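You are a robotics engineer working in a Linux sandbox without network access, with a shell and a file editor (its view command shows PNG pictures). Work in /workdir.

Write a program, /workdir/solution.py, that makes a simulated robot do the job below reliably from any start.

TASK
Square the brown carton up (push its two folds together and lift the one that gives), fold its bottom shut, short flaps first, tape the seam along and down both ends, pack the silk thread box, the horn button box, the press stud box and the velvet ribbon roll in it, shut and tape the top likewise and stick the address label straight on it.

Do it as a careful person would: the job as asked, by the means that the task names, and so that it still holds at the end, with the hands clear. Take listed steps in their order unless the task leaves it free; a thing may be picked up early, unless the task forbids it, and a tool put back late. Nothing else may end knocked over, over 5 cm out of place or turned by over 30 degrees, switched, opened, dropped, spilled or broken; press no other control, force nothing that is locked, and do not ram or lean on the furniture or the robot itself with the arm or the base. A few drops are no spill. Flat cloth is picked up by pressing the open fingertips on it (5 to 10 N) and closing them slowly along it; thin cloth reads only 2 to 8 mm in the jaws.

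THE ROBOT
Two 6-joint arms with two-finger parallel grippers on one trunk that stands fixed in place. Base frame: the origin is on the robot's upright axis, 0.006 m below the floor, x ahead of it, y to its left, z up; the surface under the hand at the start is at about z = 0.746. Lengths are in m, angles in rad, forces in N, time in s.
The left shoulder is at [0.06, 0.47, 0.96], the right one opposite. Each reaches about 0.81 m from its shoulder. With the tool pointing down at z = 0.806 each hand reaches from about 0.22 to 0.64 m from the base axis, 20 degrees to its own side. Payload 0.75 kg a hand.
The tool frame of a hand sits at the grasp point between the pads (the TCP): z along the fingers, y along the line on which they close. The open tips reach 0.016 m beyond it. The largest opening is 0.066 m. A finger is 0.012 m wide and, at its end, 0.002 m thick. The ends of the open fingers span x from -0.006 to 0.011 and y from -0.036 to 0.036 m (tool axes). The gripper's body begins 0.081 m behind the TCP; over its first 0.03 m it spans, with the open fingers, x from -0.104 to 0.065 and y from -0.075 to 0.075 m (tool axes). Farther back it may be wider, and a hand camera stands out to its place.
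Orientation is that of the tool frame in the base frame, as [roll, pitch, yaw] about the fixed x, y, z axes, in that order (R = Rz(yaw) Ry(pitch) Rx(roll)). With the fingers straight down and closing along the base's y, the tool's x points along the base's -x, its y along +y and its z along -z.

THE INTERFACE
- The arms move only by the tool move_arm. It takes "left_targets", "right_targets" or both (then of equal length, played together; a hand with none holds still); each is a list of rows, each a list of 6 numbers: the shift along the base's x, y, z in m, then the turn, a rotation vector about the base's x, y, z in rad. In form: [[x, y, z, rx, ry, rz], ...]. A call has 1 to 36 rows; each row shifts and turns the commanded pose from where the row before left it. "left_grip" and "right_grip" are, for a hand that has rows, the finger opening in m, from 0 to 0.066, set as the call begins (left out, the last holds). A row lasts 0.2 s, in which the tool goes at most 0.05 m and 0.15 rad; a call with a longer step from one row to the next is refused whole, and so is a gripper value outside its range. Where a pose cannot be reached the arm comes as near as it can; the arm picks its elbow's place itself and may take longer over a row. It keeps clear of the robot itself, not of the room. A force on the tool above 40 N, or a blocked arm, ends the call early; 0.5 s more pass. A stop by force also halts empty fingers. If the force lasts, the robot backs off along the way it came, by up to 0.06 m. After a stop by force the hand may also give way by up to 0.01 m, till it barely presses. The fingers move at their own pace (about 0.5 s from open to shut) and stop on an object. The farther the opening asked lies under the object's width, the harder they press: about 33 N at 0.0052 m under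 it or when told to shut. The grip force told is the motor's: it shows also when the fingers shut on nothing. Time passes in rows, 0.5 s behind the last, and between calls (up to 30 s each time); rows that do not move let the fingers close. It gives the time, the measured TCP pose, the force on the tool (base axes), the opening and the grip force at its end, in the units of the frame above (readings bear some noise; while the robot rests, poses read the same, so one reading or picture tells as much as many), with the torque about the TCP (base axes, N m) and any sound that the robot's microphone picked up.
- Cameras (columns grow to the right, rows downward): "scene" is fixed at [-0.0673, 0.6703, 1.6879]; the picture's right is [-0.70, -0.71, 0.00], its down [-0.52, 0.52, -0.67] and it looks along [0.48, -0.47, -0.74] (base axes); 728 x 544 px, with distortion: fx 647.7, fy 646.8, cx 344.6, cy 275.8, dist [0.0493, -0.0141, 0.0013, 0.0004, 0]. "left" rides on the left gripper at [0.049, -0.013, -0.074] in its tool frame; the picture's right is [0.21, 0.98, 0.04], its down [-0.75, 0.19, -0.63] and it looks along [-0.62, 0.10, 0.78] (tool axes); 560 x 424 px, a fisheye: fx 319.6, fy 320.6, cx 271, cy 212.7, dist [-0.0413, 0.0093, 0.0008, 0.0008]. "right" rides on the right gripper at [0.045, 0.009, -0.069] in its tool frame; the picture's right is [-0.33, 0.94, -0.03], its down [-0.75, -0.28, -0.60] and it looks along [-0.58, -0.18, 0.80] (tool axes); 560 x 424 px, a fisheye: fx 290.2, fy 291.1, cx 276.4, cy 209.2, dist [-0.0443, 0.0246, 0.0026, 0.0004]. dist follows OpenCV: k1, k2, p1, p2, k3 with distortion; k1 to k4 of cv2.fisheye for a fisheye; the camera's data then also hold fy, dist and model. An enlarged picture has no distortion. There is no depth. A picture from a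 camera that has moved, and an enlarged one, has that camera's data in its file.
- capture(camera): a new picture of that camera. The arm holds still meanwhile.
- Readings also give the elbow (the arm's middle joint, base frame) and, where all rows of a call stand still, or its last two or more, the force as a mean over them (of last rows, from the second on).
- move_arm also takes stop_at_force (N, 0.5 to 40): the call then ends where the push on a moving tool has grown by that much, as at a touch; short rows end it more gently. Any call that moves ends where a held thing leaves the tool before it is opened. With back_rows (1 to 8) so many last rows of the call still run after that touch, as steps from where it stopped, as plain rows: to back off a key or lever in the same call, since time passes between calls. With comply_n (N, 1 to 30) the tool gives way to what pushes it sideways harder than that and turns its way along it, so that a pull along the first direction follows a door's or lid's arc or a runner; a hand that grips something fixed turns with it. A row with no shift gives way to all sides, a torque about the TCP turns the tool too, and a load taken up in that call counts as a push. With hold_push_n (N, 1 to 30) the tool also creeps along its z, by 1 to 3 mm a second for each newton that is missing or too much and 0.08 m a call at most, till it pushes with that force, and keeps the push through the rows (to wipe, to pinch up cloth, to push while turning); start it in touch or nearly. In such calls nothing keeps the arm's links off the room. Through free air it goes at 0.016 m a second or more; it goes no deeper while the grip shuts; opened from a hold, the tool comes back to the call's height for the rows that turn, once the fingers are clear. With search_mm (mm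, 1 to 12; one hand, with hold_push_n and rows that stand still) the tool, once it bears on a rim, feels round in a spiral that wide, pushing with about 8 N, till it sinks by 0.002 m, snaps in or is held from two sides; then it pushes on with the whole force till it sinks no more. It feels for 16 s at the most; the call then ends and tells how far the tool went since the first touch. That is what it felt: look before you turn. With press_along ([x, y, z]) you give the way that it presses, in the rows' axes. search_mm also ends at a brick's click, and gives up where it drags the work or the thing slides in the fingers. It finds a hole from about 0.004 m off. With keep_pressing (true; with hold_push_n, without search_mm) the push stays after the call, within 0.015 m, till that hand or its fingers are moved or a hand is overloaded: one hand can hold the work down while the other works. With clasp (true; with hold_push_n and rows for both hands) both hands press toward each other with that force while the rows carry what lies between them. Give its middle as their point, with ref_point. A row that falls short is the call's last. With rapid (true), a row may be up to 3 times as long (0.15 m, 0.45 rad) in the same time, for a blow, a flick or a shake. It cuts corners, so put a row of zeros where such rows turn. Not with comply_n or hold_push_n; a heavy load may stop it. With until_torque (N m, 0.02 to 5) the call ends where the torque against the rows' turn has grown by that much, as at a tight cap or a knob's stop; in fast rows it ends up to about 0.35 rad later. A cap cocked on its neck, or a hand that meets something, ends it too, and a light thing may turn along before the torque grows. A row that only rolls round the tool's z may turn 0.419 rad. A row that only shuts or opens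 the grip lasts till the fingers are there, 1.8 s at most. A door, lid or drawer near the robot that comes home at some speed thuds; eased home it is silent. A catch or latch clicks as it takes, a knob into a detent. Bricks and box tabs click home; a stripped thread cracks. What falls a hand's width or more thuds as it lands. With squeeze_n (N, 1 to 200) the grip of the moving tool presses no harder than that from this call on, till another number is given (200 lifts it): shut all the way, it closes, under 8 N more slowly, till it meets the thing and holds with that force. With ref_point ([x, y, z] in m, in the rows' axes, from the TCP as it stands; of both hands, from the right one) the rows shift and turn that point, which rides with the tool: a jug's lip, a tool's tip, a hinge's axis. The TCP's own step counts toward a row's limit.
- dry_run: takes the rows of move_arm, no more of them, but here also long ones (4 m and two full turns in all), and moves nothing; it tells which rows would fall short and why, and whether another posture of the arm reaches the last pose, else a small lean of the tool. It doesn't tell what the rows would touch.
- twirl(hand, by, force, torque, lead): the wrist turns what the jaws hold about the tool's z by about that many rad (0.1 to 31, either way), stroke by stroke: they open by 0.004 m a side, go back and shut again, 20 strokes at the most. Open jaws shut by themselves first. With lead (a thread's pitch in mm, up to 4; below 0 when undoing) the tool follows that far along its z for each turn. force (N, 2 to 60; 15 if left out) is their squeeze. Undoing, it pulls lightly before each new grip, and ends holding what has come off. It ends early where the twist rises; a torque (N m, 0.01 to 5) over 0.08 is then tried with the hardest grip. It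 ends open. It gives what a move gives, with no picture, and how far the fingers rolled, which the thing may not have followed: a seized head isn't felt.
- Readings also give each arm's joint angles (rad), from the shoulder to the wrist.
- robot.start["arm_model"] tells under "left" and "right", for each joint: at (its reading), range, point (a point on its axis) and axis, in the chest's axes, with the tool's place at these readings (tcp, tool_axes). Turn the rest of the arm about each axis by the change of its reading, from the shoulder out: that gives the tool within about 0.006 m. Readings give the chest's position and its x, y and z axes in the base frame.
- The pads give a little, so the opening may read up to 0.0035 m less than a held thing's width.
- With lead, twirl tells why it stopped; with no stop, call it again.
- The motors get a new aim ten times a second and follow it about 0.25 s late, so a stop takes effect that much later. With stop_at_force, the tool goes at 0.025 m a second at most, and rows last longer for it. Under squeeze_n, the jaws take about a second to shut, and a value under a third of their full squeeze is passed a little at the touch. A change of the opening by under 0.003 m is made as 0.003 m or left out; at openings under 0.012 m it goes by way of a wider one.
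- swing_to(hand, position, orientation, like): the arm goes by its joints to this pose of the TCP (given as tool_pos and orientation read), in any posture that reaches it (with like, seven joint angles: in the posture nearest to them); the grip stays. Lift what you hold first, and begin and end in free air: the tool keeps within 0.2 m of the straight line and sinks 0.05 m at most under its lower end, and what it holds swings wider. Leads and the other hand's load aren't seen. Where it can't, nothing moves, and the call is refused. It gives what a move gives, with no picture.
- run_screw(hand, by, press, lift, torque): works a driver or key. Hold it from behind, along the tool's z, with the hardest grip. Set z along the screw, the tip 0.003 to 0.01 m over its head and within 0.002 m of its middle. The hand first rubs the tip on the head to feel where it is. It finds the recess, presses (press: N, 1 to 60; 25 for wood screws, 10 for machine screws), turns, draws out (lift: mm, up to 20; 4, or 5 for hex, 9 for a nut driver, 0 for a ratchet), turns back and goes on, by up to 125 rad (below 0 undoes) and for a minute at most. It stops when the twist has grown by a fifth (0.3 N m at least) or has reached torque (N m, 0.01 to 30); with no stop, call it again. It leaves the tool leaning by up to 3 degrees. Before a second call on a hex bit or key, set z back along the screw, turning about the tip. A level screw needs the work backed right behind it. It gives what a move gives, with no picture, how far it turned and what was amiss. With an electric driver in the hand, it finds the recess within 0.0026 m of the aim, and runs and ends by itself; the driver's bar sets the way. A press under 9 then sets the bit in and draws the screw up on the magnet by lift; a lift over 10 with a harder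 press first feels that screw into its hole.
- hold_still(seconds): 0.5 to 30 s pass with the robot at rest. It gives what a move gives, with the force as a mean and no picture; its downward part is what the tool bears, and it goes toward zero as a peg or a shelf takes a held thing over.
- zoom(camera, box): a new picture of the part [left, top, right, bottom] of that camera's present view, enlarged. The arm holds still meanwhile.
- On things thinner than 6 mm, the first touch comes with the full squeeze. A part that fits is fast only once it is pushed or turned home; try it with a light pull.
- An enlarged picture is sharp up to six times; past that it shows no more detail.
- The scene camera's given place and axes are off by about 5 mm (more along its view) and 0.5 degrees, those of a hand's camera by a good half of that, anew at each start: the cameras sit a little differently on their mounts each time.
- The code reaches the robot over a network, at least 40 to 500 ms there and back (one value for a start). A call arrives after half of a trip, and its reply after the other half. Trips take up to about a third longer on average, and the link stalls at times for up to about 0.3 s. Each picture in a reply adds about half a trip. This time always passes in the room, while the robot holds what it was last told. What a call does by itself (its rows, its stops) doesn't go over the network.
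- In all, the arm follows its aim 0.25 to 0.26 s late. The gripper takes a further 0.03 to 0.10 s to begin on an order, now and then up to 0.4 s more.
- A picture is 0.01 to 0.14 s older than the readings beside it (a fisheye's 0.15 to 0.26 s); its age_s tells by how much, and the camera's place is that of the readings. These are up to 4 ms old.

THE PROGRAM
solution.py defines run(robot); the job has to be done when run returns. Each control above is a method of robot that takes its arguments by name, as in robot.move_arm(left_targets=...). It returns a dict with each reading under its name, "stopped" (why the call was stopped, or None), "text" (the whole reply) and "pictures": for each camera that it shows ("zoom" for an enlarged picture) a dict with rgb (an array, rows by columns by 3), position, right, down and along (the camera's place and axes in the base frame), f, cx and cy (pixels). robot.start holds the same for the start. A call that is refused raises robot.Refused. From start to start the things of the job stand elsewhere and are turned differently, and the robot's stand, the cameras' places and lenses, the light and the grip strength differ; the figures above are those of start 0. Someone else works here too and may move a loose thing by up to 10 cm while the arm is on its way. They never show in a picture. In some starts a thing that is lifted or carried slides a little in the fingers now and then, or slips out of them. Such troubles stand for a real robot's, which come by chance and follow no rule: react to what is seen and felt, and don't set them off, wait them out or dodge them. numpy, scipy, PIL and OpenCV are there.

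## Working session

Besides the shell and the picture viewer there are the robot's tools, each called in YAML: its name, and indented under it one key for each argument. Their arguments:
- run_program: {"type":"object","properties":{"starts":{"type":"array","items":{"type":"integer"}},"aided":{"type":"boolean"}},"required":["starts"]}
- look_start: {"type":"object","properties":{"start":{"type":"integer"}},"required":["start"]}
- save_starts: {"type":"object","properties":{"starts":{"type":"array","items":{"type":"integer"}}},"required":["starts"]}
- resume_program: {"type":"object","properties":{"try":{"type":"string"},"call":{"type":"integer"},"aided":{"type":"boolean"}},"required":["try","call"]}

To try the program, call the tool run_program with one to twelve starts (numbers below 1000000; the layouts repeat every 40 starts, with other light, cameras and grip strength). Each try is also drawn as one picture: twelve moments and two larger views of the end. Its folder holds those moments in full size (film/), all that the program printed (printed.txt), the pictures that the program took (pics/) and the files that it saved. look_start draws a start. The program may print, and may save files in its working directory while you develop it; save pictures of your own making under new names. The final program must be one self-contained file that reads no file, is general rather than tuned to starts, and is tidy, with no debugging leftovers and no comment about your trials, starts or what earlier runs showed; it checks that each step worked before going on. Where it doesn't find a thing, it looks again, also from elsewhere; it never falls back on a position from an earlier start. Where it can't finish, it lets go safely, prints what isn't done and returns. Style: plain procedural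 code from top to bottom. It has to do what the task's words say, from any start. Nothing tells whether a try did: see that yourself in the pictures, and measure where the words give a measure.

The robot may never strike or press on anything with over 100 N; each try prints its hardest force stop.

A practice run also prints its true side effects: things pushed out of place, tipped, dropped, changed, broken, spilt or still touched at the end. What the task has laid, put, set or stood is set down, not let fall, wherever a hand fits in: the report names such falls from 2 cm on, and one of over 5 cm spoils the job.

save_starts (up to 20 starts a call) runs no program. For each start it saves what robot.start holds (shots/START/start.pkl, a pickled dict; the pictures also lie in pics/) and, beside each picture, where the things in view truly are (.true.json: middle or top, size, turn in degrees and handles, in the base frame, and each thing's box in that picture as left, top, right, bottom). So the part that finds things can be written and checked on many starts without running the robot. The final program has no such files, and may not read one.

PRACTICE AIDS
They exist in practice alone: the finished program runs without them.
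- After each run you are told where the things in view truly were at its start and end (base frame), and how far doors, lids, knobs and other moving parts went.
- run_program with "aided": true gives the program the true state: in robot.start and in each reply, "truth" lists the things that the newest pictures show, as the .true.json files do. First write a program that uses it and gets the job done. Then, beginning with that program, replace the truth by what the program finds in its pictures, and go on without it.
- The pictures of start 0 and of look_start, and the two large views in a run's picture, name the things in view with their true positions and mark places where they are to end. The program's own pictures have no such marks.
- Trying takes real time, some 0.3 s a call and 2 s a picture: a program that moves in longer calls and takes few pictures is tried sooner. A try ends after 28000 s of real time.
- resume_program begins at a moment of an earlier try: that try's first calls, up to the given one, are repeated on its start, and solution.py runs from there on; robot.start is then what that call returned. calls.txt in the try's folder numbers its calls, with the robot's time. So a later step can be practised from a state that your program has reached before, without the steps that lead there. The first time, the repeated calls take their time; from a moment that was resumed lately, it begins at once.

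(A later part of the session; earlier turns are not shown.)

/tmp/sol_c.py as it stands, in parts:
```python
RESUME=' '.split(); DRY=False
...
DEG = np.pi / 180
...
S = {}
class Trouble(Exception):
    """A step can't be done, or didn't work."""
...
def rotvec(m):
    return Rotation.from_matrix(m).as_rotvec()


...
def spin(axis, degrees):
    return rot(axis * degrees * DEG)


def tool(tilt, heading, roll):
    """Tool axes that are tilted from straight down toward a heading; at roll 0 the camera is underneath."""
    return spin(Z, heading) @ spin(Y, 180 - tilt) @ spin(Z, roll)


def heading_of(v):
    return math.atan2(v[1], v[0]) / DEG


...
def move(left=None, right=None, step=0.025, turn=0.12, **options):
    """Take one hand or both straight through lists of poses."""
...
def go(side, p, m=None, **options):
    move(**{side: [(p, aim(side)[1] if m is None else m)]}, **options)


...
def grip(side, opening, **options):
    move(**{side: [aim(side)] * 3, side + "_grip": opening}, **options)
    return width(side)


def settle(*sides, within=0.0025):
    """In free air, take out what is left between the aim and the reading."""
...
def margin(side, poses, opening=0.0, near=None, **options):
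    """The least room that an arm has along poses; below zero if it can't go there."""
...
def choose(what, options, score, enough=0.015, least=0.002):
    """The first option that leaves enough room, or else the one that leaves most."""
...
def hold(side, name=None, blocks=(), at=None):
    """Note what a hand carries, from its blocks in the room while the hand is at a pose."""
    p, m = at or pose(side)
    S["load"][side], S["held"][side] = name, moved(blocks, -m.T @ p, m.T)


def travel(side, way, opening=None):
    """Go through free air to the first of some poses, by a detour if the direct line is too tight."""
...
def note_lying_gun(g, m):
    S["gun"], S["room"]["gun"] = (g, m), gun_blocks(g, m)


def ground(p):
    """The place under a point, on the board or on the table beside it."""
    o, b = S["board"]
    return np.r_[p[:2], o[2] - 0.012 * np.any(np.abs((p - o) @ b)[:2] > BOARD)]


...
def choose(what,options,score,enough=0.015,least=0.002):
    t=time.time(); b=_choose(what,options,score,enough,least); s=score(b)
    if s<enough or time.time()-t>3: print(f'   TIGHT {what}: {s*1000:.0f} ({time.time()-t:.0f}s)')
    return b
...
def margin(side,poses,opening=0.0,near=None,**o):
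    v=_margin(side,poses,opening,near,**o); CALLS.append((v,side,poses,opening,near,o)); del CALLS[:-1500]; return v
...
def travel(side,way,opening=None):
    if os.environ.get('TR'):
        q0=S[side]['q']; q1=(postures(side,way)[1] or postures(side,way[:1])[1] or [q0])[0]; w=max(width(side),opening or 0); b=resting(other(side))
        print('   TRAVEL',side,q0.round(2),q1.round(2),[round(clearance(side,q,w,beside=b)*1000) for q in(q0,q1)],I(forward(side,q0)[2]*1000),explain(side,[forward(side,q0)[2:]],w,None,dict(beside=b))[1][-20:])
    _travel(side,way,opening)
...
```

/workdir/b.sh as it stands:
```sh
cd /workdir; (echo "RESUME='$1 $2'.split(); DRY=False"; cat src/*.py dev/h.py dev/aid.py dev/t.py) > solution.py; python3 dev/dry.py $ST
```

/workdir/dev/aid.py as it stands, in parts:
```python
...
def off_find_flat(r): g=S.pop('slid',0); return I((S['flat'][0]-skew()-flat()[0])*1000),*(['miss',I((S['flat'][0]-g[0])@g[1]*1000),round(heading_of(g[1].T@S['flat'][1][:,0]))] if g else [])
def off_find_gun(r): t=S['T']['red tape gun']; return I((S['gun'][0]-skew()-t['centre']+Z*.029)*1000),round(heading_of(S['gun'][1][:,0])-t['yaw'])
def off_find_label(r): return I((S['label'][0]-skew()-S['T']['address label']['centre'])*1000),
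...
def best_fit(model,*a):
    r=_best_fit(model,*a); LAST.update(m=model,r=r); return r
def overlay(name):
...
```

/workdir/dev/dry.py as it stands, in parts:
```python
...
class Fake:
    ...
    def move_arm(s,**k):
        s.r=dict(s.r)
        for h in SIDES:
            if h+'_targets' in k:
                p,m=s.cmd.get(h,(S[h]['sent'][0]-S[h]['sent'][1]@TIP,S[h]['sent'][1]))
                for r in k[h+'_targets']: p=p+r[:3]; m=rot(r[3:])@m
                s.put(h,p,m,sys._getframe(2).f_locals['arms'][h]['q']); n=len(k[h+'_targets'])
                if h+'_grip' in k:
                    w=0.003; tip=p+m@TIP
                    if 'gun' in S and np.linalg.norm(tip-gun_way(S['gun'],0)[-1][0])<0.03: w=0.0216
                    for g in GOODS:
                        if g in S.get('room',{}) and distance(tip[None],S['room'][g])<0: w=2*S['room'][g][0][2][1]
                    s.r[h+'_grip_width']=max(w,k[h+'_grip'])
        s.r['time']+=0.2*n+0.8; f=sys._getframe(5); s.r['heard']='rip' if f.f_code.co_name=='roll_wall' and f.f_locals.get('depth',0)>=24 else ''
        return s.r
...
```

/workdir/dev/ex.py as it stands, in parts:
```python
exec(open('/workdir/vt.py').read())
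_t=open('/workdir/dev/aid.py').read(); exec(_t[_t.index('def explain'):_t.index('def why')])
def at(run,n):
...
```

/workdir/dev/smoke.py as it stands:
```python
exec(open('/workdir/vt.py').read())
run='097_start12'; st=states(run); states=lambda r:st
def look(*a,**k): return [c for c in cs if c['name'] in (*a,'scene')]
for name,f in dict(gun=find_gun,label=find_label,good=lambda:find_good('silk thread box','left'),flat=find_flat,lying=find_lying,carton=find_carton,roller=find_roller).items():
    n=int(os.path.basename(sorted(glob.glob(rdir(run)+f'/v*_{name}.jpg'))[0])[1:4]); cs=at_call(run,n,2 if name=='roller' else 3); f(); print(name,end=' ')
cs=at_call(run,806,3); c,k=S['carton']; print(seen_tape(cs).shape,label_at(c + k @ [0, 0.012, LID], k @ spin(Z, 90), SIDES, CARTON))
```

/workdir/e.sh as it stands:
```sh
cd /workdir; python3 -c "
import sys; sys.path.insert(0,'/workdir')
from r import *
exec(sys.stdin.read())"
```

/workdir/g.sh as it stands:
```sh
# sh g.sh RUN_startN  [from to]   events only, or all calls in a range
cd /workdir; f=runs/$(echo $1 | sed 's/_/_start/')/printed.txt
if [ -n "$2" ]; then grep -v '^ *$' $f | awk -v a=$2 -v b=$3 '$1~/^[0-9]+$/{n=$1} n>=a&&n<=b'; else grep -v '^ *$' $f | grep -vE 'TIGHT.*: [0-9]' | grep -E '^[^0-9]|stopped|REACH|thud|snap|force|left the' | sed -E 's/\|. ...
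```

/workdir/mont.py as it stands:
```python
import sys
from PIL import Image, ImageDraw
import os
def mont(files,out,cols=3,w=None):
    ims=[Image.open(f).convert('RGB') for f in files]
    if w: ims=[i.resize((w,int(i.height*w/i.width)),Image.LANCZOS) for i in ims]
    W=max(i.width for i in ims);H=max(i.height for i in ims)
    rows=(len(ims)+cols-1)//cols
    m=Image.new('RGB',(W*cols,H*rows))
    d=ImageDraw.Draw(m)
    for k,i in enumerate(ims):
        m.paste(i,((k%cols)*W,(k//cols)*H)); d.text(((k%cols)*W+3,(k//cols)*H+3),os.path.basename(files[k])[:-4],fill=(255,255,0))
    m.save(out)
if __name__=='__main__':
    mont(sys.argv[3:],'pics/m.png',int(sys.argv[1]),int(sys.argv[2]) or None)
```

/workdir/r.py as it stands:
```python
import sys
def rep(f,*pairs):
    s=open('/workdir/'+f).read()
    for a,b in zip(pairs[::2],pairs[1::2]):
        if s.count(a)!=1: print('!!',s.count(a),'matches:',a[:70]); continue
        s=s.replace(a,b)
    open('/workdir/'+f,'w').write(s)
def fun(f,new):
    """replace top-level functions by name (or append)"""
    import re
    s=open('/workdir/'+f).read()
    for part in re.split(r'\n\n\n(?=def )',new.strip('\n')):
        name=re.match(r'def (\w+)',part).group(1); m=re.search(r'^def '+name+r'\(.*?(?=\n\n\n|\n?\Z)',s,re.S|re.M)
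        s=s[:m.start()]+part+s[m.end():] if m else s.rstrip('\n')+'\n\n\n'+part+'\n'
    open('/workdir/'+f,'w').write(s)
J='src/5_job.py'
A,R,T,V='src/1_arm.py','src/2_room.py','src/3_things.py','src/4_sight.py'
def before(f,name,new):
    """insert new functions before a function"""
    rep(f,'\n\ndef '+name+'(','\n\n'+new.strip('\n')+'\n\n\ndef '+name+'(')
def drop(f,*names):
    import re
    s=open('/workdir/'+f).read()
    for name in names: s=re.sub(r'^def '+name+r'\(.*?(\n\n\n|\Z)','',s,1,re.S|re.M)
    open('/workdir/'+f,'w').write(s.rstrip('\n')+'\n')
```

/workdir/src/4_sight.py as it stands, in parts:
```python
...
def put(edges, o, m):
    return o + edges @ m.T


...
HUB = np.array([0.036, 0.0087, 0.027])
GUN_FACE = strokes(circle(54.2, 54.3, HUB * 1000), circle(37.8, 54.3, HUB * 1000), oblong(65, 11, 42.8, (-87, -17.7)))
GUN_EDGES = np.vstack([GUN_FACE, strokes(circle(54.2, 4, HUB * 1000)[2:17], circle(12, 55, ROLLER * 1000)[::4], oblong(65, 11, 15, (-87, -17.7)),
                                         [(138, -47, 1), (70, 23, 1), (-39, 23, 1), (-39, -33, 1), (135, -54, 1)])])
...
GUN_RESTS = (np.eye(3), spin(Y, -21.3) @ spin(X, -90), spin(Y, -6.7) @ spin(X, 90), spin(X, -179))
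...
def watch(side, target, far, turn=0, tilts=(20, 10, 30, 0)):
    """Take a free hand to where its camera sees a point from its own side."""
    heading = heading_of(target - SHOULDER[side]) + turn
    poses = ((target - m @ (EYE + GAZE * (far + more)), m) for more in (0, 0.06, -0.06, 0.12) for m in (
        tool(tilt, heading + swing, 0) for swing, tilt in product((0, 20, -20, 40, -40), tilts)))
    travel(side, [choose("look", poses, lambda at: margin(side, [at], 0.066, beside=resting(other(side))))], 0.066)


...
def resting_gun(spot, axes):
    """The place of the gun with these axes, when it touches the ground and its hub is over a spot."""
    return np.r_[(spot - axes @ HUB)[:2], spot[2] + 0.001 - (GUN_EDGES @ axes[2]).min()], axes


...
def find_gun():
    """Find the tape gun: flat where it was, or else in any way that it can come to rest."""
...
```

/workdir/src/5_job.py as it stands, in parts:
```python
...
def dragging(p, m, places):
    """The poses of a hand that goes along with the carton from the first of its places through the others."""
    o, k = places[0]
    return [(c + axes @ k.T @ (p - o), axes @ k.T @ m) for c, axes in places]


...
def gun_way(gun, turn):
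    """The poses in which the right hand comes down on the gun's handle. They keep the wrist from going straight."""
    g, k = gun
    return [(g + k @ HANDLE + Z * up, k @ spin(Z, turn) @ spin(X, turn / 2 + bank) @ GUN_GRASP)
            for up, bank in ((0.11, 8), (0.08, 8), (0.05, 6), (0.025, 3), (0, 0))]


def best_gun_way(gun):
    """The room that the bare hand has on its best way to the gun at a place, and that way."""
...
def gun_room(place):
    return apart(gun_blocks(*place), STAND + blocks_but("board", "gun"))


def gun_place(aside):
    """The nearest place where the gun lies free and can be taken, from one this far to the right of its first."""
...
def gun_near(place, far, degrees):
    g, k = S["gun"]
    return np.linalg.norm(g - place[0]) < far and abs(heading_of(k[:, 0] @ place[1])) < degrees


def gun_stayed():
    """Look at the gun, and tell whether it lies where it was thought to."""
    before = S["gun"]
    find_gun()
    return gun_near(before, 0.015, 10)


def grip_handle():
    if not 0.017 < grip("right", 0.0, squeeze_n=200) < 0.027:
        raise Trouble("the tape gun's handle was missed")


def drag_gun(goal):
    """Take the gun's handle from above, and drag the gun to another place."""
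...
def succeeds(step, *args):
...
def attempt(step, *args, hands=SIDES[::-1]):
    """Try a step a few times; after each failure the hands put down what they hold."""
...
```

```bash
cd /workdir; sh e.sh <<'EOF'
rep(J,'''    return np.linalg.norm(g - place[0]) < far and abs(heading_of(k[:, 0] @ place[1])) < degrees''',
'''    return np.linalg.norm(g - place[0]) < far and np.linalg.norm(rotvec(k @ place[1].T)) < degrees * DEG''',
'''    if not 0.017 < grip("right", 0.0, squeeze_n=200) < 0.027:''','''    if abs(grip("right", 0.0, squeeze_n=200) - np.abs(S["gun"][1][2]) @ [0, 0.029, 0.022]) > 0.005:''',
'''        if best_gun_way(S["gun"])[0] < 0.002 or not gun_near(S["home"], 0.15, 35):
            drag_gun(gun_place(0.0))''','''        if best_gun_way(S["gun"])[0] < 0.002 or not gun_near(S["home"], 0.15, 35):
            drag_gun(gun_place(0.0))
            continue''',
'''    for _ in range(4):
        if best_gun_way(S["gun"])[0] < 0.002''','''    for _ in range(6):
        if best_gun_way(S["gun"])[0] < 0.002''',
'''        note_lying_gun(ground(c), spin(Z, heading_of(k[:, 0])))
''','''        note_lying_gun(ground(c), spin(Z, heading_of(k[:, 0])))
        hold(side)
        return see_gun()
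''')
before(J,'gun_stayed','''def see_gun():
    watch("right", S["gun"][0], 0.36)
    find_gun()
''')
before(J,'drag_gun','''def gun_courses(goal):
    """Lists of places through which the gun can be led to a goal; it drops into the last by itself.
    One that has fallen on its edge or back is only taken clear, and rolled on toward its flat side."""
    g, k = S["gun"]
    heading, pitch, roll = Rotation.from_matrix(k).as_euler("ZYX", degrees=True)
    short = heading_of(goal[1][:, 0] @ spin(Z, heading))

    def dragged(by, turn):
        return [(g + by * min(1, 1.5 * part), spin(Z, turn * part ** 1.5) @ k) for part in np.linspace(0, 1, 13)]

    if abs(roll) < 45:
        for turn in (short, short - math.copysign(360, short)):
            yield [*dragged(goal[0] - g, turn), goal]
        return
    for angle, turn, part in product((80, 72) if abs(roll) > 135 else (65, 55), (0, 25, -25, 50, -50, 80, -80, short), (0, 0.5, 1, 1.4)):
        places = dragged((goal[0] - g) * [part, part, 0], turn)[::2]
        hub = ground(put(HUB, *places[-1]))
        yield places + [resting_gun(hub, spin(Z, heading + turn) @ spin(Y, pitch * max(0, 1 - by / 40)) @ spin(X, roll - math.copysign(by, roll)))
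                        for by in (*np.linspace(10, angle, 6), 90)]
''')
fun(J,'''def drag_gun(goal):
    """Take the gun's handle from above, and lead the gun toward a place."""
    def ways():
        g, k = S["gun"]
        for places, tilt, roll in product(gun_courses(goal), (0, -12, 12, -24, 24), (180, 0)):
            way = dragging(g + k @ [-0.055, -0.017, 0.029] - Z * 0.009, tool(tilt, heading_of(k[:, 0]), roll), places[:-1])
            yield [drawn_back(*way[0], 0.09), *way, drawn_back(*way[-1], 0.09)], places

    def best_way():
        return choose("drag the tape gun", ways(), lambda both: min(
            margin("right", both[0], 0.055, touch=("board",), skip=("gun",)),
            min(map(gun_room, both[1][2:])) - min(0, gun_room(S["gun"]) - 0.004)), 0.008)

    for _ in range(3):
        travel("right", best_way()[0], 0.055)
        if gun_stayed():
            break
    way, places = best_way()
    travel("right", way)
    settle("right")
    go("right", *way[1], step=0.012)
    grip_handle()
    move(right=way[2:-1], step=0.008, turn=0.06)
    grip("right", 0.055)
    note_lying_gun(*places[-1])
    go("right", *way[-1], step=0.01)
    find_gun()


def tidy_gun(aside):
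    """See that the gun lies about this far to the right of its first place."""
    goal = gun_place(aside) if aside else S["home"]
    see_gun()
    for _ in range(4):
        if gun_near(goal, 0.03, 18):
            return
        drag_gun(goal)
    raise Trouble("the tape gun is out of its place")


def drawn_back(p, m, by=0.06):
    return p - m[:, 2] * by, m
''')
EOF
cat > dev/t.py <<'EOF'
def main(robot):
    S['T']['x']={}; S['tn']=2
    if DRY:
        t=S['T']['red tape gun']; t=dict(yaw=105,centre=[0.579,-0.524,0.801]) if '101' in RESUME[0] else dict(yaw=158,centre=[0.488,-0.649,0.801]); k=spin(Z,t['yaw'])@GUN_RESTS[1]; note_lying_gun(t['centre']-k@Z*.029,k)
    print(attempt(tidy_gun,0.0))
EOF
python3 dev/smoke.py; V=1 sh b.sh 101_start11 341 | grep -v '^ *$' | cut -c1-150; V=1 sh b.sh 102_start11 473 | grep -v '^ *$' | cut -c1-150
```

```text
gun label good flat lying carton roller (15,) 0.01581221324861088
DRAG gun [-133,-110,-51] -159
342 R[ 418 -500 982] e[0 0 0] 0d F[5 3 4] g66.0   heard:  | W91 c[360,-232,879] y-51 t90 BB=53 FB=52 LB=88 RB=88 g[471,-320,1088] y-51 t90 
343 R[ 589 -561 876] e[0 0 0] 0d F[5 3 4] g55.0   heard:  
344 R[ 589 -561 876] e[0 0 0] 0d F[5 3 4] g55.0   heard:  
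345 R[ 594 -579 788] e[0 0 0] 0d F[5 3 4] g55.0   heard:  
Trouble: the tape gun's handle was missed
346 R[ 594 -579 788] e[0 0 0] 0d F[5 3 4] g3.0   heard:  
348 R[ 591 -567 877] e[0 0 0] 0d F[5 3 4] g3.0   heard:  
350 L[ 241 117 1207] e[0 0 0] 0d F[ 0 -2 -2] g65.5   heard:  
   DRAG gun [-133,-110,-51] -159
351 R[ 418 -500 982] e[0 0 0] 0d F[5 3 4] g66.0   heard:  
352 R[ 589 -561 876] e[0 0 0] 0d F[5 3 4] g55.0   heard:  
353 R[ 589 -561 876] e[0 0 0] 0d F[5 3 4] g55.0   heard:  
354 R[ 594 -579 788] e[0 0 0] 0d F[5 3 4] g55.0   heard:  
Trouble: the tape gun's handle was missed
355 R[ 594 -579 788] e[0 0 0] 0d F[5 3 4] g3.0   heard:  
357 R[ 591 -567 877] e[0 0 0] 0d F[5 3 4] g3.0   heard:  
359 L[ 241 117 1207] e[0 0 0] 0d F[ 0 -2 -2] g65.5   heard:  
   DRAG gun [-133,-110,-51] -159
360 R[ 418 -500 982] e[0 0 0] 0d F[5 3 4] g66.0   heard:  
361 R[ 589 -561 876] e[0 0 0] 0d F[5 3 4] g55.0   heard:  
362 R[ 589 -561 876] e[0 0 0] 0d F[5 3 4] g55.0   heard:  
363 R[ 594 -579 788] e[0 0 0] 0d F[5 3 4] g55.0   heard:  
Trouble: the tape gun's handle was missed
364 R[ 594 -579 788] e[0 0 0] 0d F[5 3 4] g3.0   heard:  
366 R[ 591 -567 877] e[0 0 0] 0d F[5 3 4] g3.0   heard:  
368 L[ 241 117 1207] e[0 0 0] 0d F[ 0 -2 -2] g65.5   heard:  
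   DRAG gun [-133,-110,-51] -159
369 R[ 418 -500 982] e[0 0 0] 0d F[5 3 4] g66.0   heard:  
370 R[ 589 -561 876] e[0 0 0] 0d F[5 3 4] g55.0   heard:  
371 R[ 589 -561 876] e[0 0 0] 0d F[5 3 4] g55.0   heard:  
372 R[ 594 -579 788] e[0 0 0] 0d F[5 3 4] g55.0   heard:  
Trouble: the tape gun's handle was missed
373 R[ 594 -579 788] e[0 0 0] 0d F[5 3 4] g3.0   heard:  
375 R[ 591 -567 877] e[0 0 0] 0d F[5 3 4] g3.0   heard:  
False
377 L[ 241 117 1207] e[0 0 0] 0d F[ 0 -2 -2] g65.5   heard:  
END 377 794
DRAG gun [-25,-5,-51] -159
474 R[ 320 -560 982] e[0 0 0] 0d F[ 2 1 -5] g66.0   heard:  | W89 c[343,-213,879] y-51 t90 BB=52 FB=53 LB=88 RB=88 g[488,-649,801] y158 t90 
475 R[ 541 -671 878] e[0 0 0] 0d F[ 2 1 -5] g55.0   heard:  
476 R[ 541 -671 878] e[0 0 0] 0d F[ 2 1 -5] g55.0   heard:  
477 R[ 541 -671 788] e[0 0 0] 0d F[ 2 1 -5] g55.0   heard:  
Trouble: the tape gun's handle was missed
478 R[ 541 -671 788] e[0 0 0] 0d F[ 2 1 -5] g3.0   heard:  
480 R[ 541 -671 878] e[0 0 0] 0d F[ 2 1 -5] g3.0   heard:  
482 L[ 241 115 1208] e[0 0 0] 0d F[-1 0 -6] g66.0   heard:  
   DRAG gun [-25,-5,-51] -159
483 R[ 320 -560 982] e[0 0 0] 0d F[ 2 1 -5] g66.0   heard:  
484 R[ 541 -671 878] e[0 0 0] 0d F[ 2 1 -5] g55.0   heard:  
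485 R[ 541 -671 878] e[0 0 0] 0d F[ 2 1 -5] g55.0   heard:  
486 R[ 541 -671 788] e[0 0 0] 0d F[ 2 1 -5] g55.0   heard:  
Trouble: the tape gun's handle was missed
487 R[ 541 -671 788] e[0 0 0] 0d F[ 2 1 -5] g3.0   heard:  
489 R[ 541 -671 878] e[0 0 0] 0d F[ 2 1 -5] g3.0   heard:  
491 L[ 241 115 1208] e[0 0 0] 0d F[-1 0 -6] g66.0   heard:  
   DRAG gun [-25,-5,-51] -159
492 R[ 320 -560 982] e[0 0 0] 0d F[ 2 1 -5] g66.0   heard:  
493 R[ 541 -671 878] e[0 0 0] 0d F[ 2 1 -5] g55.0   heard:  
494 R[ 541 -671 878] e[0 0 0] 0d F[ 2 1 -5] g55.0   heard:  
495 R[ 541 -671 788] e[0 0 0] 0d F[ 2 1 -5] g55.0   heard:  
Trouble: the tape gun's handle was missed
496 R[ 541 -671 788] e[0 0 0] 0d F[ 2 1 -5] g3.0   heard:  
498 R[ 541 -671 878] e[0 0 0] 0d F[ 2 1 -5] g3.0   heard:  
500 L[ 241 115 1208] e[0 0 0] 0d F[-1 0 -6] g66.0   heard:  
   DRAG gun [-25,-5,-51] -159
501 R[ 320 -560 982] e[0 0 0] 0d F[ 2 1 -5] g66.0   heard:  
502 R[ 541 -671 878] e[0 0 0] 0d F[ 2 1 -5] g55.0   heard:  
503 R[ 541 -671 878] e[0 0 0] 0d F[ 2 1 -5] g55.0   heard:  
504 R[ 541 -671 788] e[0 0 0] 0d F[ 2 1 -5] g55.0   heard:  
Trouble: the tape gun's handle was missed
505 R[ 541 -671 788] e[0 0 0] 0d F[ 2 1 -5] g3.0   heard:  
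507 R[ 541 -671 878] e[0 0 0] 0d F[ 2 1 -5] g3.0   heard:  
False
509 L[ 241 115 1208] e[0 0 0] 0d F[-1 0 -6] g66.0   heard:  
END 509 1083
```

```bash
cd /workdir; python3 - <<'EOF'
s=open('dev/dry.py').read()
s=s.replace("np.linalg.norm(tip-gun_way(S['gun'],0)[-1][0])<0.03: w=0.0216","np.linalg.norm(tip-gun_way(S['gun'],0)[-1][0])<0.04: w=0.0216 if abs(S['gun'][1][2,2])>.7 else 0.028")
open('dev/dry.py','w').write(s)
EOF
V=1 sh b.sh 102_start11 473 | grep -v '^ *$' | grep -v '^[0-9]' | cut -c1-150; V=1 sh b.sh 101_start11 341 | grep -v '^ *$' | grep -v '^[0-9]'| cut -c1-150
```

```text
DRAG gun [-25,-5,-51] -159
   DRAG gun [-17,12,0] -150
True
END 489 1065
DRAG gun [-133,-110,-51] -159
   DRAG gun [71,48,0] -98
True
END 357 778
```

resume_program:
  try: "101_start11"
  call: 341
  aided: true

```text
start 11: the program ran to its end; ended at 875 s after 83 calls; force stops 0; side effects: none; picture: runs/105_start11/film.png
truly, at the start (base frame, m): brown carton middle [0.49, -0.23, 0.754], turned -93.0 degrees; silk thread box middle [0.4, -0.07, 0.768], turned 95.0 degrees; brown carton inside top [0.445, -0.228, 0.831], turned -93.0 degrees; horn button box middle [0.366, 0.032, 0.767], turned -133.0 degrees; press stud box middle [0.514, 0.115, 0.765], turned -155.0 degrees; velvet ribbon roll middle [0.438, 0.015, 0.766], turned 25.0 degrees; address label middle [0.575, -0.009, 0.827], turned -93.0 degrees; brown carton back bottom flap middle [0.395, -0.376, 0.763], turned to 0.0 degrees (shut 90.0, open 0.0); brown carton front bottom flap middle [0.401, -0.226, 0.754], turned to 0.0 degrees (shut 90.0, open 0.0); brown carton left bottom flap middle [0.406, -0.196, 0.76], turned to 0.0 degrees (shut 90.0, open 0.0); brown carton back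 wall middle [0.483, -0.38, 0.763], turned to 178.0 degrees (shut 90.0, open 0.0); black project board middle [0.482, -0.305, 0.746], turned -93.0 degrees; brown carton left wall middle [0.491, -0.2, 0.76], turned to 2.0 degrees (shut 90.0, open 0.0); brown carton back top flap middle [0.572, -0.384, 0.763], turned to 0.0 degrees (shut 90.0, open 0.0); brown carton left top flap middle [0.576, -0.204, 0.76], turned to 0.0 degrees (shut 90.0, open 0.0); brown carton front top flap middle [0.579, -0.234, 0.754], turned to 0.0 degrees (shut 90.0, open 0.0)
truly, at the end (base frame, m): brown carton middle [0.36, -0.232, 0.879], turned -51.0 degrees; silk thread box middle [0.358, 0.194, 0.756], turned 180.0 degrees; brown carton inside top [0.419, -0.184, 0.923], turned -51.0 degrees; horn button box middle [0.366, 0.033, 0.767], turned -133.0 degrees; press stud box middle [0.514, 0.115, 0.765], turned -155.0 degrees; velvet ribbon roll middle [0.475, 0.031, 0.766], turned -64.0 degrees; address label middle [0.575, -0.009, 0.827], turned -93.0 degrees; red tape gun middle [0.567, -0.524, 0.801], turned 96.0 degrees; carton leaflet middle [0.789, -0.355, 0.873], turned -89.0 degrees; brown carton right wall middle [0.486, -0.266, 0.879], turned to 90.5 degrees (shut 90.0, open 0.0); black project board middle [0.482, -0.305, 0.746], turned -93.0 degrees; brown carton right top flap middle [0.486, -0.266, 0.794], turned to -0.0 degrees (shut 90.0, open 0.0); brown carton right bottom flap middle [0.462, -0.237, 0.927], turned to 87.5 degrees (shut 90.0, open 0.0); brown carton front bottom flap middle [0.383, -0.213, 0.953], turned to 52.4 degrees (shut 90.0, open 0.0); brown carton front top flap middle [0.361, -0.231, 0.79], turned to 1.6 degrees (shut 90.0, open 0.0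); brown carton left bottom flap middle [0.376, -0.129, 0.927], turned to 87.6 degrees (shut 90.0, open 0.0)
truly, parts that move: brown carton back bottom flap turns from 90 (shut) to 0 (open) degrees: 0 at the start, -1.8 to 90.3 on the way, 53.2 at the end; brown carton front bottom flap turns from 90 (shut) to 0 (open) degrees: 0 at the start, -1.5 to 90.3 on the way, 52.4 at the end; brown carton left bottom flap turns from 90 (shut) to 0 (open) degrees: 0 at the start, 0 to 141.6 on the way, 87.6 at the end; brown carton back wall turns from 90 (shut) to 0 (open) degrees: 178 at the start, 45 to 178 on the way, 89.2 at the end; brown carton left wall turns from 90 (shut) to 0 (open) degrees: 2 at the start, 2 to 135 on the way, 90.5 at the end; brown carton back top flap turns from 90 (shut) to 0 (open) degrees: 0 at the start, -0.8 to 3.4 on the way, -0.5 at the end; brown carton left top flap turns from 90 (shut) to 0 (open) degrees: 0 at the start, 0 to 0 on the way, 0 at the end; brown carton front top flap turns from 90 (shut) to 0 (open) degrees: 0 at the start, -0.2 to 4 on the way, 1.6 at the end
```

```bash
cd /workdir; C=150 sh g.sh 105_11 340 385 | head -50; ls runs/105_start11
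```

```text
342 R[343 -468 930] e[1 -2 -1] F[1 0 4] g65.8 | W91 c[360,-232,879] y-51 BB=53 FB=52 LB=88 RB=88 g[579,-524,801] y105 t90 
 gun q0.21/423 [27,6,30] 0 
 DRAG gun [-129,-110,-50] -159
347 R[583 -563 874] e[-2 -2 0] F[-13 2 -2] g54.7 
352 R[458 -504 989] e[0 0 -1] F[9 -2 2] g65.8 
 gun q0.24/415 [28,6,30] 0 
357 R[586 -562 875] e[1 -1 0] F[-14 2 -1] g65.8 
358 R[589 -579 786] e[-1 0 -1] F[3 0 3] g65.8 
Trouble: the tape gun's handle was missed
359 R[589 -580 786] e[-1 -1 -1] F[1 2 4] g44.5 | W91 c[360,-232,879] y-51 BB=53 FB=52 LB=88 RB=88 g[575,-524,801] y102 t90 
361 R[589 -581 786] e[-1 -1 -1] F[2 0 2] g60.5 
362 R[586 -567 875] e[-1 0 0] F[-2 0 -5] g60.5 
364 L[240 119 1208] e[-1 1 1] F[0 -3 -1] g65.5 
365 R[416 -500 980] e[1 1 -1] F[9 0 2] g65.5 
 gun q0.24/403 [29,4,30] 0 
 DRAG gun [-127,-108,-50] -159
370 R[580 -562 875] e[0 0 0] F[-13 2 -1] g54.6 
375 R[455 -504 989] e[0 1 0] F[9 -1 3] g65.5 
 gun q0.23/393 [28,5,30] 0 
380 R[580 -561 877] e[0 0 2] F[-11 1 -1] g65.5 
381 R[582 -582 787] e[-2 -2 0] F[1 0 3] g65.5 
Trouble: the tape gun's handle was missed
382 R[582 -582 786] e[-2 -2 -1] F[4 1 6] g44.5 | W91 c[360,-232,879] y-51 BB=53 FB=52 LB=88 RB=88 g[572,-524,801] y99 t90 
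384 R[582 -583 786] e[-2 -3 -1] F[-2 0 3] g60.5 
385 R[581 -567 876] e[0 1 0] F[-2 0 -4] g60.5 
calls.txt
film
film.png
pics
printed.txt
solution.py
state.pkl
v346_gun.jpg
v356_gun.jpg
v369_gun.jpg
v379_gun.jpg
v392_gun.jpg
v397_gun.jpg
v410_gun.jpg
v415_gun.jpg
```

```bash
cd /workdir; sh e.sh <<'EOF'
rep(J,'g + k @ [-0.055, -0.017, 0.029] - Z * 0.009','g + k @ [0.03 * abs(k[2, 2]) - 0.085, -0.017, 0.029] - Z * 0.009')
rep('/workdir/dev/aid.py',"t['centre']+Z*.029)*1000),round(heading_of(S['gun'][1][:,0])-t['yaw'])","t['centre']+S['gun'][1]@Z*.029)*1000),round(heading_of(S['gun'][1][:,0])-t['yaw']),*(['TILT',t['tilt'],round(S['gun'][1][2,2],1)] if t['tilt']>5 or S['gun'][1][2,2]<.9 else [])",
"r=_best_fit(model,*a); LAST.update(m=model,r=r); return r","old=LAST.get('b') if sys._getframe(1).f_code.co_name=='fitted' else None\n    r=_best_fit(model,*a); b=old if old and (old[1][2]-.2).sum()>(r[2]-.2).sum() else (model,r); LAST.update(m=b[0],r=b[1],b=b); return r")
EOF
V=1 sh b.sh 101_start11 341 | grep -v '^ *$' | grep -v '^[0-9]'| cut -c1-150
```

```text
DRAG gun [-133,-110,-51] -159
Trouble: the tape gun's handle was missed
   DRAG gun [-133,-110,-51] -159
Trouble: the tape gun's handle was missed
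   DRAG gun [-133,-110,-51] -159
Trouble: the tape gun's handle was missed
   DRAG gun [-133,-110,-51] -159
Trouble: the tape gun's handle was missed
False
END 377 794Traceback (most recent call last):
  File "<string>", line 4, in <module>
    exec(sys.stdin.read())
    ~~~~^^^^^^^^^^^^^^^^^^
  File "<string>", line 2, in <module>
    import sys; sys.path.insert(0,'/workdir')
    from r import *
  File "/workdir/r.py", line 3, in rep
    s=open('/workdir/'+f).read()
      ~~~~^^^^^^^^^^^^^^^
FileNotFoundError: [Errno 2] No such file or directory: '/workdir//workdir/dev/aid.py'
```

```bash
cd /workdir; sed -i "s/\[-1\]\[0\])<0.04: w=0.0216/[-1][0])<0.07: w=0.0216/" dev/dry.py; sh e.sh <<'EOF'
rep('dev/aid.py',"t['centre']+Z*.029)*1000),round(heading_of(S['gun'][1][:,0])-t['yaw'])","t['centre']+S['gun'][1]@Z*.029)*1000),round(heading_of(S['gun'][1][:,0])-t['yaw']),*(['TILT',t['tilt'],round(S['gun'][1][2,2],1)] if t['tilt']>5 or S['gun'][1][2,2]<.9 else [])",
"r=_best_fit(model,*a); LAST.update(m=model,r=r); return r","old=LAST.get('b') if sys._getframe(1).f_code.co_name=='fitted' else None\n    r=_best_fit(model,*a); b=old if old and (old[1][2]-.2).sum()>(r[2]-.2).sum() else (model,r); LAST.update(m=b[0],r=b[1],b=b); return r")
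EOF
V=1 sh b.sh 101_start11 341 | grep -v '^ *$' | grep -v '^[0-9]'| cut -c1-150
```

```text
DRAG gun [-133,-110,-51] -159
   DRAG gun [71,48,0] -98
True
END 357 778
```

resume_program:
  try: "101_start11"
  call: 341
  aided: true

```text
start 11: the program ran to its end; ended at 887 s after 92 calls; force stops 0; side effects: none; picture: runs/106_start11/film.png
truly, at the start (base frame, m): brown carton middle [0.49, -0.23, 0.754], turned -93.0 degrees; silk thread box middle [0.4, -0.07, 0.768], turned 95.0 degrees; brown carton inside top [0.445, -0.228, 0.831], turned -93.0 degrees; horn button box middle [0.366, 0.032, 0.767], turned -133.0 degrees; press stud box middle [0.514, 0.115, 0.765], turned -155.0 degrees; velvet ribbon roll middle [0.438, 0.015, 0.766], turned 25.0 degrees; address label middle [0.575, -0.009, 0.827], turned -93.0 degrees; brown carton back bottom flap middle [0.395, -0.376, 0.763], turned to 0.0 degrees (shut 90.0, open 0.0); brown carton front bottom flap middle [0.401, -0.226, 0.754], turned to 0.0 degrees (shut 90.0, open 0.0); brown carton left bottom flap middle [0.406, -0.196, 0.76], turned to 0.0 degrees (shut 90.0, open 0.0); brown carton back wall middle [0.483, -0.38, 0.763], turned to 178.0 degrees (shut 90.0, open 0.0); black project board middle [0.482, -0.305, 0.746], turned -93.0 degrees; brown carton left wall middle [0.491, -0.2, 0.76], turned to 2.0 degrees (shut 90.0, open 0.0); brown carton back top flap middle [0.572, -0.384, 0.763], turned to 0.0 degrees (shut 90.0, open 0.0); brown carton left top flap middle [0.576, -0.204, 0.76], turned to 0.0 degrees (shut 90.0, open 0.0); brown carton front top flap middle [0.579, -0.234, 0.754], turned to 0.0 degrees (shut 90.0, open 0.0)
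truly, at the end (base frame, m): brown carton middle [0.36, -0.232, 0.879], turned -51.0 degrees; silk thread box middle [0.358, 0.194, 0.756], turned 180.0 degrees; brown carton inside top [0.419, -0.184, 0.923], turned -51.0 degrees; horn button box middle [0.366, 0.033, 0.767], turned -133.0 degrees; press stud box middle [0.514, 0.115, 0.765], turned -155.0 degrees; velvet ribbon roll middle [0.475, 0.031, 0.766], turned -64.0 degrees; address label middle [0.575, -0.009, 0.827], turned -93.0 degrees; red tape gun middle [0.577, -0.524, 0.801], turned 103.0 degrees; carton leaflet middle [0.789, -0.355, 0.873], turned -89.0 degrees; black project board middle [0.482, -0.305, 0.746], turned -93.0 degrees; brown carton right wall middle [0.486, -0.266, 0.879], turned to 90.5 degrees (shut 90.0, open 0.0); brown carton right top flap middle [0.486, -0.266, 0.794], turned to -0.0 degrees (shut 90.0, open 0.0); brown carton right bottom flap middle [0.462, -0.237, 0.927], turned to 87.5 degrees (shut 90.0, open 0.0); brown carton left bottom flap middle [0.376, -0.129, 0.927], turned to 87.6 degrees (shut 90.0, open 0.0); brown carton left wall middle [0.352, -0.1, 0.879], turned to 90.5 degrees (shut 90.0, open 0.0); brown carton front bottom flap middle [0.383, -0.213, 0.953], turned to 52.4 degrees (shut 90.0, open 0.0)
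truly, parts that move: brown carton back bottom flap turns from 90 (shut) to 0 (open) degrees: 0 at the start, 0 to 53.2 on the way, 53.2 at the end; brown carton front bottom flap turns from 90 (shut) to 0 (open) degrees: 0 at the start, 0 to 52.5 on the way, 52.4 at the end; brown carton left bottom flap turns from 90 (shut) to 0 (open) degrees: 0 at the start, 0 to 87.8 on the way, 87.6 at the end; brown carton back wall turns from 90 (shut) to 0 (open) degrees: 178 at the start, 89.2 to 178 on the way, 89.2 at the end; brown carton left wall turns from 90 (shut) to 0 (open) degrees: 2 at the start, 2 to 90.8 on the way, 90.5 at the end; brown carton back top flap turns from 90 (shut) to 0 (open) degrees: 0 at the start, 0 to 0 on the way, 0 at the end; brown carton left top flap turns from 90 (shut) to 0 (open) degrees: 0 at the start, 0 to 0 on the way, 0 at the end; brown carton front top flap turns from 90 (shut) to 0 (open) degrees: 0 at the start, 0 to 2 on the way, 1.6 at the end
```

```bash
cd /workdir; C=150 sh g.sh 106_11 340 365 | head -50; ls runs/106_start11/film runs/106_start11/*.jpg
```

```text
342 R[343 -467 931] e[1 -1 0] F[1 0 4] g65.8 | W91 c[360,-232,879] y-51 BB=53 FB=52 LB=88 RB=88 g[579,-524,801] y105 t90 
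 gun q0.53/468 [-1,-2,1] 0 TILT 90 0.0 
 DRAG gun [-129,-110,-50] -159
347 R[592 -589 864] e[-1 -1 0] F[-14 2 -1] g54.7 
352 R[458 -503 988] e[0 1 -1] F[9 -2 2] g65.8 
 gun q0.52/475 [-1,-1,1] 0 TILT 90 0.0 
357 R[592 -590 865] e[0 -1 2] F[-13 3 -1] g65.8 
358 R[595 -606 774] e[-2 0 -1] F[-12 2 1] g65.8 
Trouble: the tape gun's handle was missed
359 R[597 -608 774] e[0 -1 -1] F[-8 2 1] g33.7 
361 R[597 -608 774] e[0 -1 -1] F[-4 2 2] g49.6 
362 R[593 -593 865] e[0 1 0] F[-1 0 -4] g49.6 
364 L[240 119 1207] e[-1 1 0] F[0 -2 -2] g65.5 
365 R[416 -499 979] e[1 2 -2] F[8 -1 2] g65.6 
 gun q0.54/461 [0,-2,1] -1 TILT 90 0.0 
 DRAG gun [-130,-109,-50] -159
runs/106_start11/v346_gun.jpg
runs/106_start11/v356_gun.jpg
runs/106_start11/v369_gun.jpg
runs/106_start11/v379_gun.jpg
runs/106_start11/v392_gun.jpg
runs/106_start11/v402_gun.jpg
runs/106_start11/v415_gun.jpg
runs/106_start11/v425_gun.jpg

runs/106_start11/film:
00_727s.png
01_727s.png
02_766s.png
03_766s.png
04_766s.png
05_810s.png
06_810s.png
07_858s.png
08_858s.png
09_858s.png
10_887s.png
11_887s.png
```

```bash
cd /workdir; sh e.sh <<'EOF'
rep(J,'[0, 0.029, 0.022]','[0, 0.034, 0.022]')
EOF
sed -i 's/else 0.028/else 0.034/' dev/dry.py; sed -i 's/oblong(65, 11, 15, (-87, -17.7))/oblong(65, 11, 13.5, (-87, -17.7))/' src/4_sight.py
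cat > dev/t.py <<'EOF'
def main(robot):
    S['tn']=2
    if DRY:
        t=dict(yaw=105,centre=[0.579,-0.524,0.801]) if '101' in RESUME[0] else dict(yaw=158,centre=[0.488,-0.649,0.801]); k=spin(Z,t['yaw'])@GUN_RESTS[1]; note_lying_gun(t['centre']-k@Z*.029,k)
    print(succeeds(tidy_gun,0.0))
EOF
V=1 sh b.sh 101_start11 341 | grep -v '^ *$' | grep -v '^[0-9]'| cut -c1-150
```

```text
DRAG gun [-133,-110,-51] -159
   DRAG gun [71,48,0] -98
True
END 357 778
```

resume_program:
  try: "101_start11"
  call: 341
  aided: true

```text
start 11: the program ran to its end; ended at 808 s after 47 calls; force stops 0; side effects: none; picture: runs/107_start11/film.png
truly, at the start (base frame, m): brown carton middle [0.49, -0.23, 0.754], turned -93.0 degrees; silk thread box middle [0.4, -0.07, 0.768], turned 95.0 degrees; brown carton inside top [0.445, -0.228, 0.831], turned -93.0 degrees; horn button box middle [0.366, 0.032, 0.767], turned -133.0 degrees; press stud box middle [0.514, 0.115, 0.765], turned -155.0 degrees; velvet ribbon roll middle [0.438, 0.015, 0.766], turned 25.0 degrees; address label middle [0.575, -0.009, 0.827], turned -93.0 degrees; brown carton back bottom flap middle [0.395, -0.376, 0.763], turned to 0.0 degrees (shut 90.0, open 0.0); brown carton front bottom flap middle [0.401, -0.226, 0.754], turned to 0.0 degrees (shut 90.0, open 0.0); brown carton left bottom flap middle [0.406, -0.196, 0.76], turned to 0.0 degrees (shut 90.0, open 0.0); brown carton back wall middle [0.483, -0.38, 0.763], turned to 178.0 degrees (shut 90.0, open 0.0); black project board middle [0.482, -0.305, 0.746], turned -93.0 degrees; brown carton left wall middle [0.491, -0.2, 0.76], turned to 2.0 degrees (shut 90.0, open 0.0); brown carton back top flap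 middle [0.572, -0.384, 0.763], turned to 0.0 degrees (shut 90.0, open 0.0); brown carton left top flap middle [0.576, -0.204, 0.76], turned to 0.0 degrees (shut 90.0, open 0.0); brown carton front top flap middle [0.579, -0.234, 0.754], turned to 0.0 degrees (shut 90.0, open 0.0)
truly, at the end (base frame, m): brown carton middle [0.36, -0.232, 0.879], turned -51.0 degrees; silk thread box middle [0.358, 0.194, 0.756], turned 180.0 degrees; brown carton inside top [0.419, -0.183, 0.923], turned -51.0 degrees; horn button box middle [0.366, 0.033, 0.767], turned -133.0 degrees; press stud box middle [0.514, 0.115, 0.765], turned -155.0 degrees; velvet ribbon roll middle [0.475, 0.031, 0.766], turned -64.0 degrees; address label middle [0.575, -0.009, 0.827], turned -93.0 degrees; red tape gun middle [0.477, -0.625, 0.781], turned 8.0 degrees; black project board middle [0.482, -0.305, 0.746], turned -93.0 degrees; brown carton right wall middle [0.487, -0.266, 0.879], turned to 90.2 degrees (shut 90.0, open 0.0); brown carton right top flap middle [0.486, -0.266, 0.794], turned to -0.0 degrees (shut 90.0, open 0.0); brown carton left bottom flap middle [0.376, -0.13, 0.927], turned to 87.4 degrees (shut 90.0, open 0.0); brown carton right bottom flap middle [0.462, -0.236, 0.927], turned to 87.3 degrees (shut 90.0, open 0.0); brown carton left wall middle [0.352, -0.1, 0.879], turned to 90.2 degrees (shut 90.0, open 0.0); brown carton front top flap middle [0.36, -0.231, 0.79], turned to 1.5 degrees (shut 90.0, open 0.0); brown carton front bottom flap middle [0.383, -0.213, 0.953], turned to 52.3 degrees (shut 90.0, open 0.0)
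truly, parts that move: brown carton back bottom flap turns from 90 (shut) to 0 (open) degrees: 0 at the start, 0 to 53.2 on the way, 53.2 at the end; brown carton front bottom flap turns from 90 (shut) to 0 (open) degrees: 0 at the start, 0 to 52.5 on the way, 52.3 at the end; brown carton left bottom flap turns from 90 (shut) to 0 (open) degrees: 0 at the start, 0 to 87.8 on the way, 87.4 at the end; brown carton back wall turns from 90 (shut) to 0 (open) degrees: 178 at the start, 89.2 to 178 on the way, 89.2 at the end; brown carton left wall turns from 90 (shut) to 0 (open) degrees: 2 at the start, 2 to 90.8 on the way, 90.2 at the end; brown carton back top flap turns from 90 (shut) to 0 (open) degrees: 0 at the start, 0 to 0 on the way, 0 at the end; brown carton left top flap turns from 90 (shut) to 0 (open) degrees: 0 at the start, 0 to 0 on the way, 0 at the end; brown carton front top flap turns from 90 (shut) to 0 (open) degrees: 0 at the start, 0 to 2 on the way, 1.5 at the end
```

```bash
cd /workdir; C=150 sh g.sh 107_11 356 395 | sed -E 's/W9.*RB=88//' | head -50; python3 mont.py 4 400 runs/107_start11/film/*.png
```

```text
357 R[591 -589 865] e[-1 0 1] F[-12 3 -1] g65.8 
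358 R[595 -606 774] e[-2 0 -1] F[-8 1 1] g65.8 
359 R[597 -607 775] e[0 0 -1] F[-5 1 1] g33.7 
361 R[433 -757 803] e[1 1 -1] F[-10 3 3] g33.7 | c[360,-232,879] y-51 BB=53 FB=52 LB=88 RB=88 g[409,-673,800] y104 t25 
362 R[433 -758 802] e[1 1 -1] F[-1 0 1] g54.7 | c[360,-232,879] y-51 BB=53 FB=52 LB=88 RB=88 g[417,-668,791] y101 t9 
363 R[486 -693 832] e[0 0 -3] F[-14 2 3] g54.7 | c[360,-232,879] y-51 BB=53 FB=52 LB=88 RB=88 g[436,-635,804] y128 t21 
368 R[279 -600 939] e[0 0 -1] F[7 -3 2] g65.8 | c[360,-232,879] y-51 BB=53 FB=52 LB=88 RB=87 g[394,-635,781] y109 t0 
 gun q0.67/453 [-1,-1,0] 0 
 DRAG gun [84,8,0] -101
373 R[422 -682 863] e[-2 -1 3] F[-8 4 -1] g54.7 
 gun q0.64/370 [-1,-2,0] 0 
378 R[424 -682 863] e[0 0 3] F[-8 5 -1] g54.7 
379 R[423 -682 858] e[-1 0 -2] F[3 0 4] g54.7 
380 R[423 -683 768] e[-1 -1 -1] F[2 -1 2] g54.7 
381 R[422 -683 767] e[-2 -1 -3] F[-4 2 3] g21.8 | c[360,-232,879] y-51 BB=53 FB=52 LB=88 RB=87 g[392,-635,781] y108 t0 
383 R[421 -651 770] e[0 0 0] F[8 -5 -4] g54.7 | c[360,-232,879] y-51 BB=53 FB=52 LB=87 RB=87 g[477,-625,781] y8 t0 
384 R[422 -649 860] e[1 1 0] F[0 0 -5] g54.7 
 gun q0.59/429 [0,-2,0] 0 
True
END 388 808
```

```bash
cd /workdir; sh e.sh <<'EOF'
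rep(J,'''            yield [drawn_back(*way[0], 0.09), *way, drawn_back(*way[-1], 0.09)], places''',
'''            clear = drawn_back(*way[-1])[0] + Z * 0.03, tool(tilt, heading_of(places[-1][1][:, 0]), roll)
            yield [drawn_back(*way[0], 0.09), *way, clear], places''')
EOF
cat > dev/t.py <<'EOF'
import inspect
def main(robot):
    global gun_courses
    S['tn']=2
    if DRY:
        t=dict(yaw=105,centre=[0.579,-0.524,0.801]) if '101' in RESUME[0] else dict(yaw=158,centre=[0.488,-0.649,0.801]); k=spin(Z,t['yaw'])@GUN_RESTS[1]; note_lying_gun(t['centre']-k@Z*.029,k)
    old=gun_courses
    exec(open('/workdir/src/5_job.py').read().split('def gun_courses')[1].split('\ndef ')[0].replace('roll - math','roll + math').join(['def gun_courses','']),globals())
    see_gun(); drag_gun(S['home']); gun_courses=old
    print(succeeds(tidy_gun,0.0))
EOF
V=1 sh b.sh 102_start11 473 | grep -v '^ *$' | grep -v '^[0-9]'| cut -c1-150
```

```text
DRAG gun [-25,-5,-51] -159
   DRAG gun [-11,28,-56] 150
   TIGHT drag the tape gun: 5 (2s)
   TIGHT drag the tape gun: 5 (2s)
   DRAG gun [18,1,-63] -180
   DRAG gun [-8,-23,0] -125
True
END 504 1103
```

resume_program:
  try: "102_start11"
  call: 473
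  aided: true

```text
start 11: the program ran to its end; ended at 1084 s after 40 calls; force stops 0; side effects: none; picture: runs/108_start11/film.png
truly, at the start (base frame, m): brown carton middle [0.49, -0.23, 0.754], turned -93.0 degrees; silk thread box middle [0.4, -0.07, 0.768], turned 95.0 degrees; brown carton inside top [0.445, -0.228, 0.831], turned -93.0 degrees; horn button box middle [0.366, 0.032, 0.767], turned -133.0 degrees; press stud box middle [0.514, 0.115, 0.765], turned -155.0 degrees; velvet ribbon roll middle [0.438, 0.015, 0.766], turned 25.0 degrees; address label middle [0.575, -0.009, 0.827], turned -93.0 degrees; brown carton back bottom flap middle [0.395, -0.376, 0.763], turned to 0.0 degrees (shut 90.0, open 0.0); brown carton front bottom flap middle [0.401, -0.226, 0.754], turned to 0.0 degrees (shut 90.0, open 0.0); brown carton left bottom flap middle [0.406, -0.196, 0.76], turned to 0.0 degrees (shut 90.0, open 0.0); brown carton back wall middle [0.483, -0.38, 0.763], turned to 178.0 degrees (shut 90.0, open 0.0); black project board middle [0.482, -0.305, 0.746], turned -93.0 degrees; brown carton left wall middle [0.491, -0.2, 0.76], turned to 2.0 degrees (shut 90.0, open 0.0); brown carton back top flap middle [0.572, -0.384, 0.763], turned to 0.0 degrees (shut 90.0, open 0.0); brown carton left top flap middle [0.576, -0.204, 0.76], turned to 0.0 degrees (shut 90.0, open 0.0); brown carton front top flap middle [0.579, -0.234, 0.754], turned to 0.0 degrees (shut 90.0, open 0.0)
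truly, at the end (base frame, m): brown carton middle [0.343, -0.213, 0.879], turned -51.0 degrees; silk thread box middle [0.355, 0.188, 0.756], turned 180.0 degrees; brown carton inside top [0.403, -0.165, 0.923], turned -51.0 degrees; horn button box middle [0.366, 0.033, 0.767], turned -133.0 degrees; press stud box middle [0.514, 0.115, 0.765], turned -155.0 degrees; velvet ribbon roll middle [0.439, 0.015, 0.766], turned 25.0 degrees; address label middle [0.575, -0.009, 0.827], turned -93.0 degrees; brown carton front bottom flap middle [0.367, -0.194, 0.952], turned to 53.2 degrees (shut 90.0, open 0.0); brown carton right bottom flap middle [0.448, -0.219, 0.927], turned to 87.8 degrees (shut 90.0, open 0.0); brown carton right wall middle [0.471, -0.249, 0.879], turned to 89.0 degrees (shut 90.0, open 0.0); brown carton back bottom flap middle [0.441, -0.138, 0.953], turned to 52.4 degrees (shut 90.0, open 0.0); brown carton right top flap middle [0.471, -0.249, 0.794], turned to 0.2 degrees (shut 90.0, open 0.0); brown carton left bottom flap middle [0.36, -0.113, 0.927], turned to 87.9 degrees (shut 90.0, open 0.0); brown carton front top flap middle [0.344, -0.213, 0.79], turned to 1.4 degrees (shut 90.0, open 0.0); black project board middle [0.482, -0.305, 0.746], turned -93.0 degrees; red tape gun middle [0.475, -0.682, 0.779], turned 157.0 degrees
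truly, parts that move: brown carton back bottom flap turns from 90 (shut) to 0 (open) degrees: 0 at the start, -1.7 to 90.3 on the way, 52.4 at the end; brown carton front bottom flap turns from 90 (shut) to 0 (open) degrees: 0 at the start, 0 to 90.3 on the way, 53.2 at the end; brown carton left bottom flap turns from 90 (shut) to 0 (open) degrees: 0 at the start, 0 to 139.5 on the way, 87.9 at the end; brown carton back wall turns from 90 (shut) to 0 (open) degrees: 178 at the start, 45 to 178 on the way, 91 at the end; brown carton left wall turns from 90 (shut) to 0 (open) degrees: 2 at the start, 2 to 135 on the way, 89 at the end; brown carton back top flap turns from 90 (shut) to 0 (open) degrees: 0 at the start, -1.6 to 3.4 on the way, -0.4 at the end; brown carton left top flap turns from 90 (shut) to 0 (open) degrees: 0 at the start, 0 to 0 on the way, -0 at the end; brown carton front top flap turns from 90 (shut) to 0 (open) degrees: 0 at the start, -1.1 to 5.1 on the way, 1.4 at the end
```

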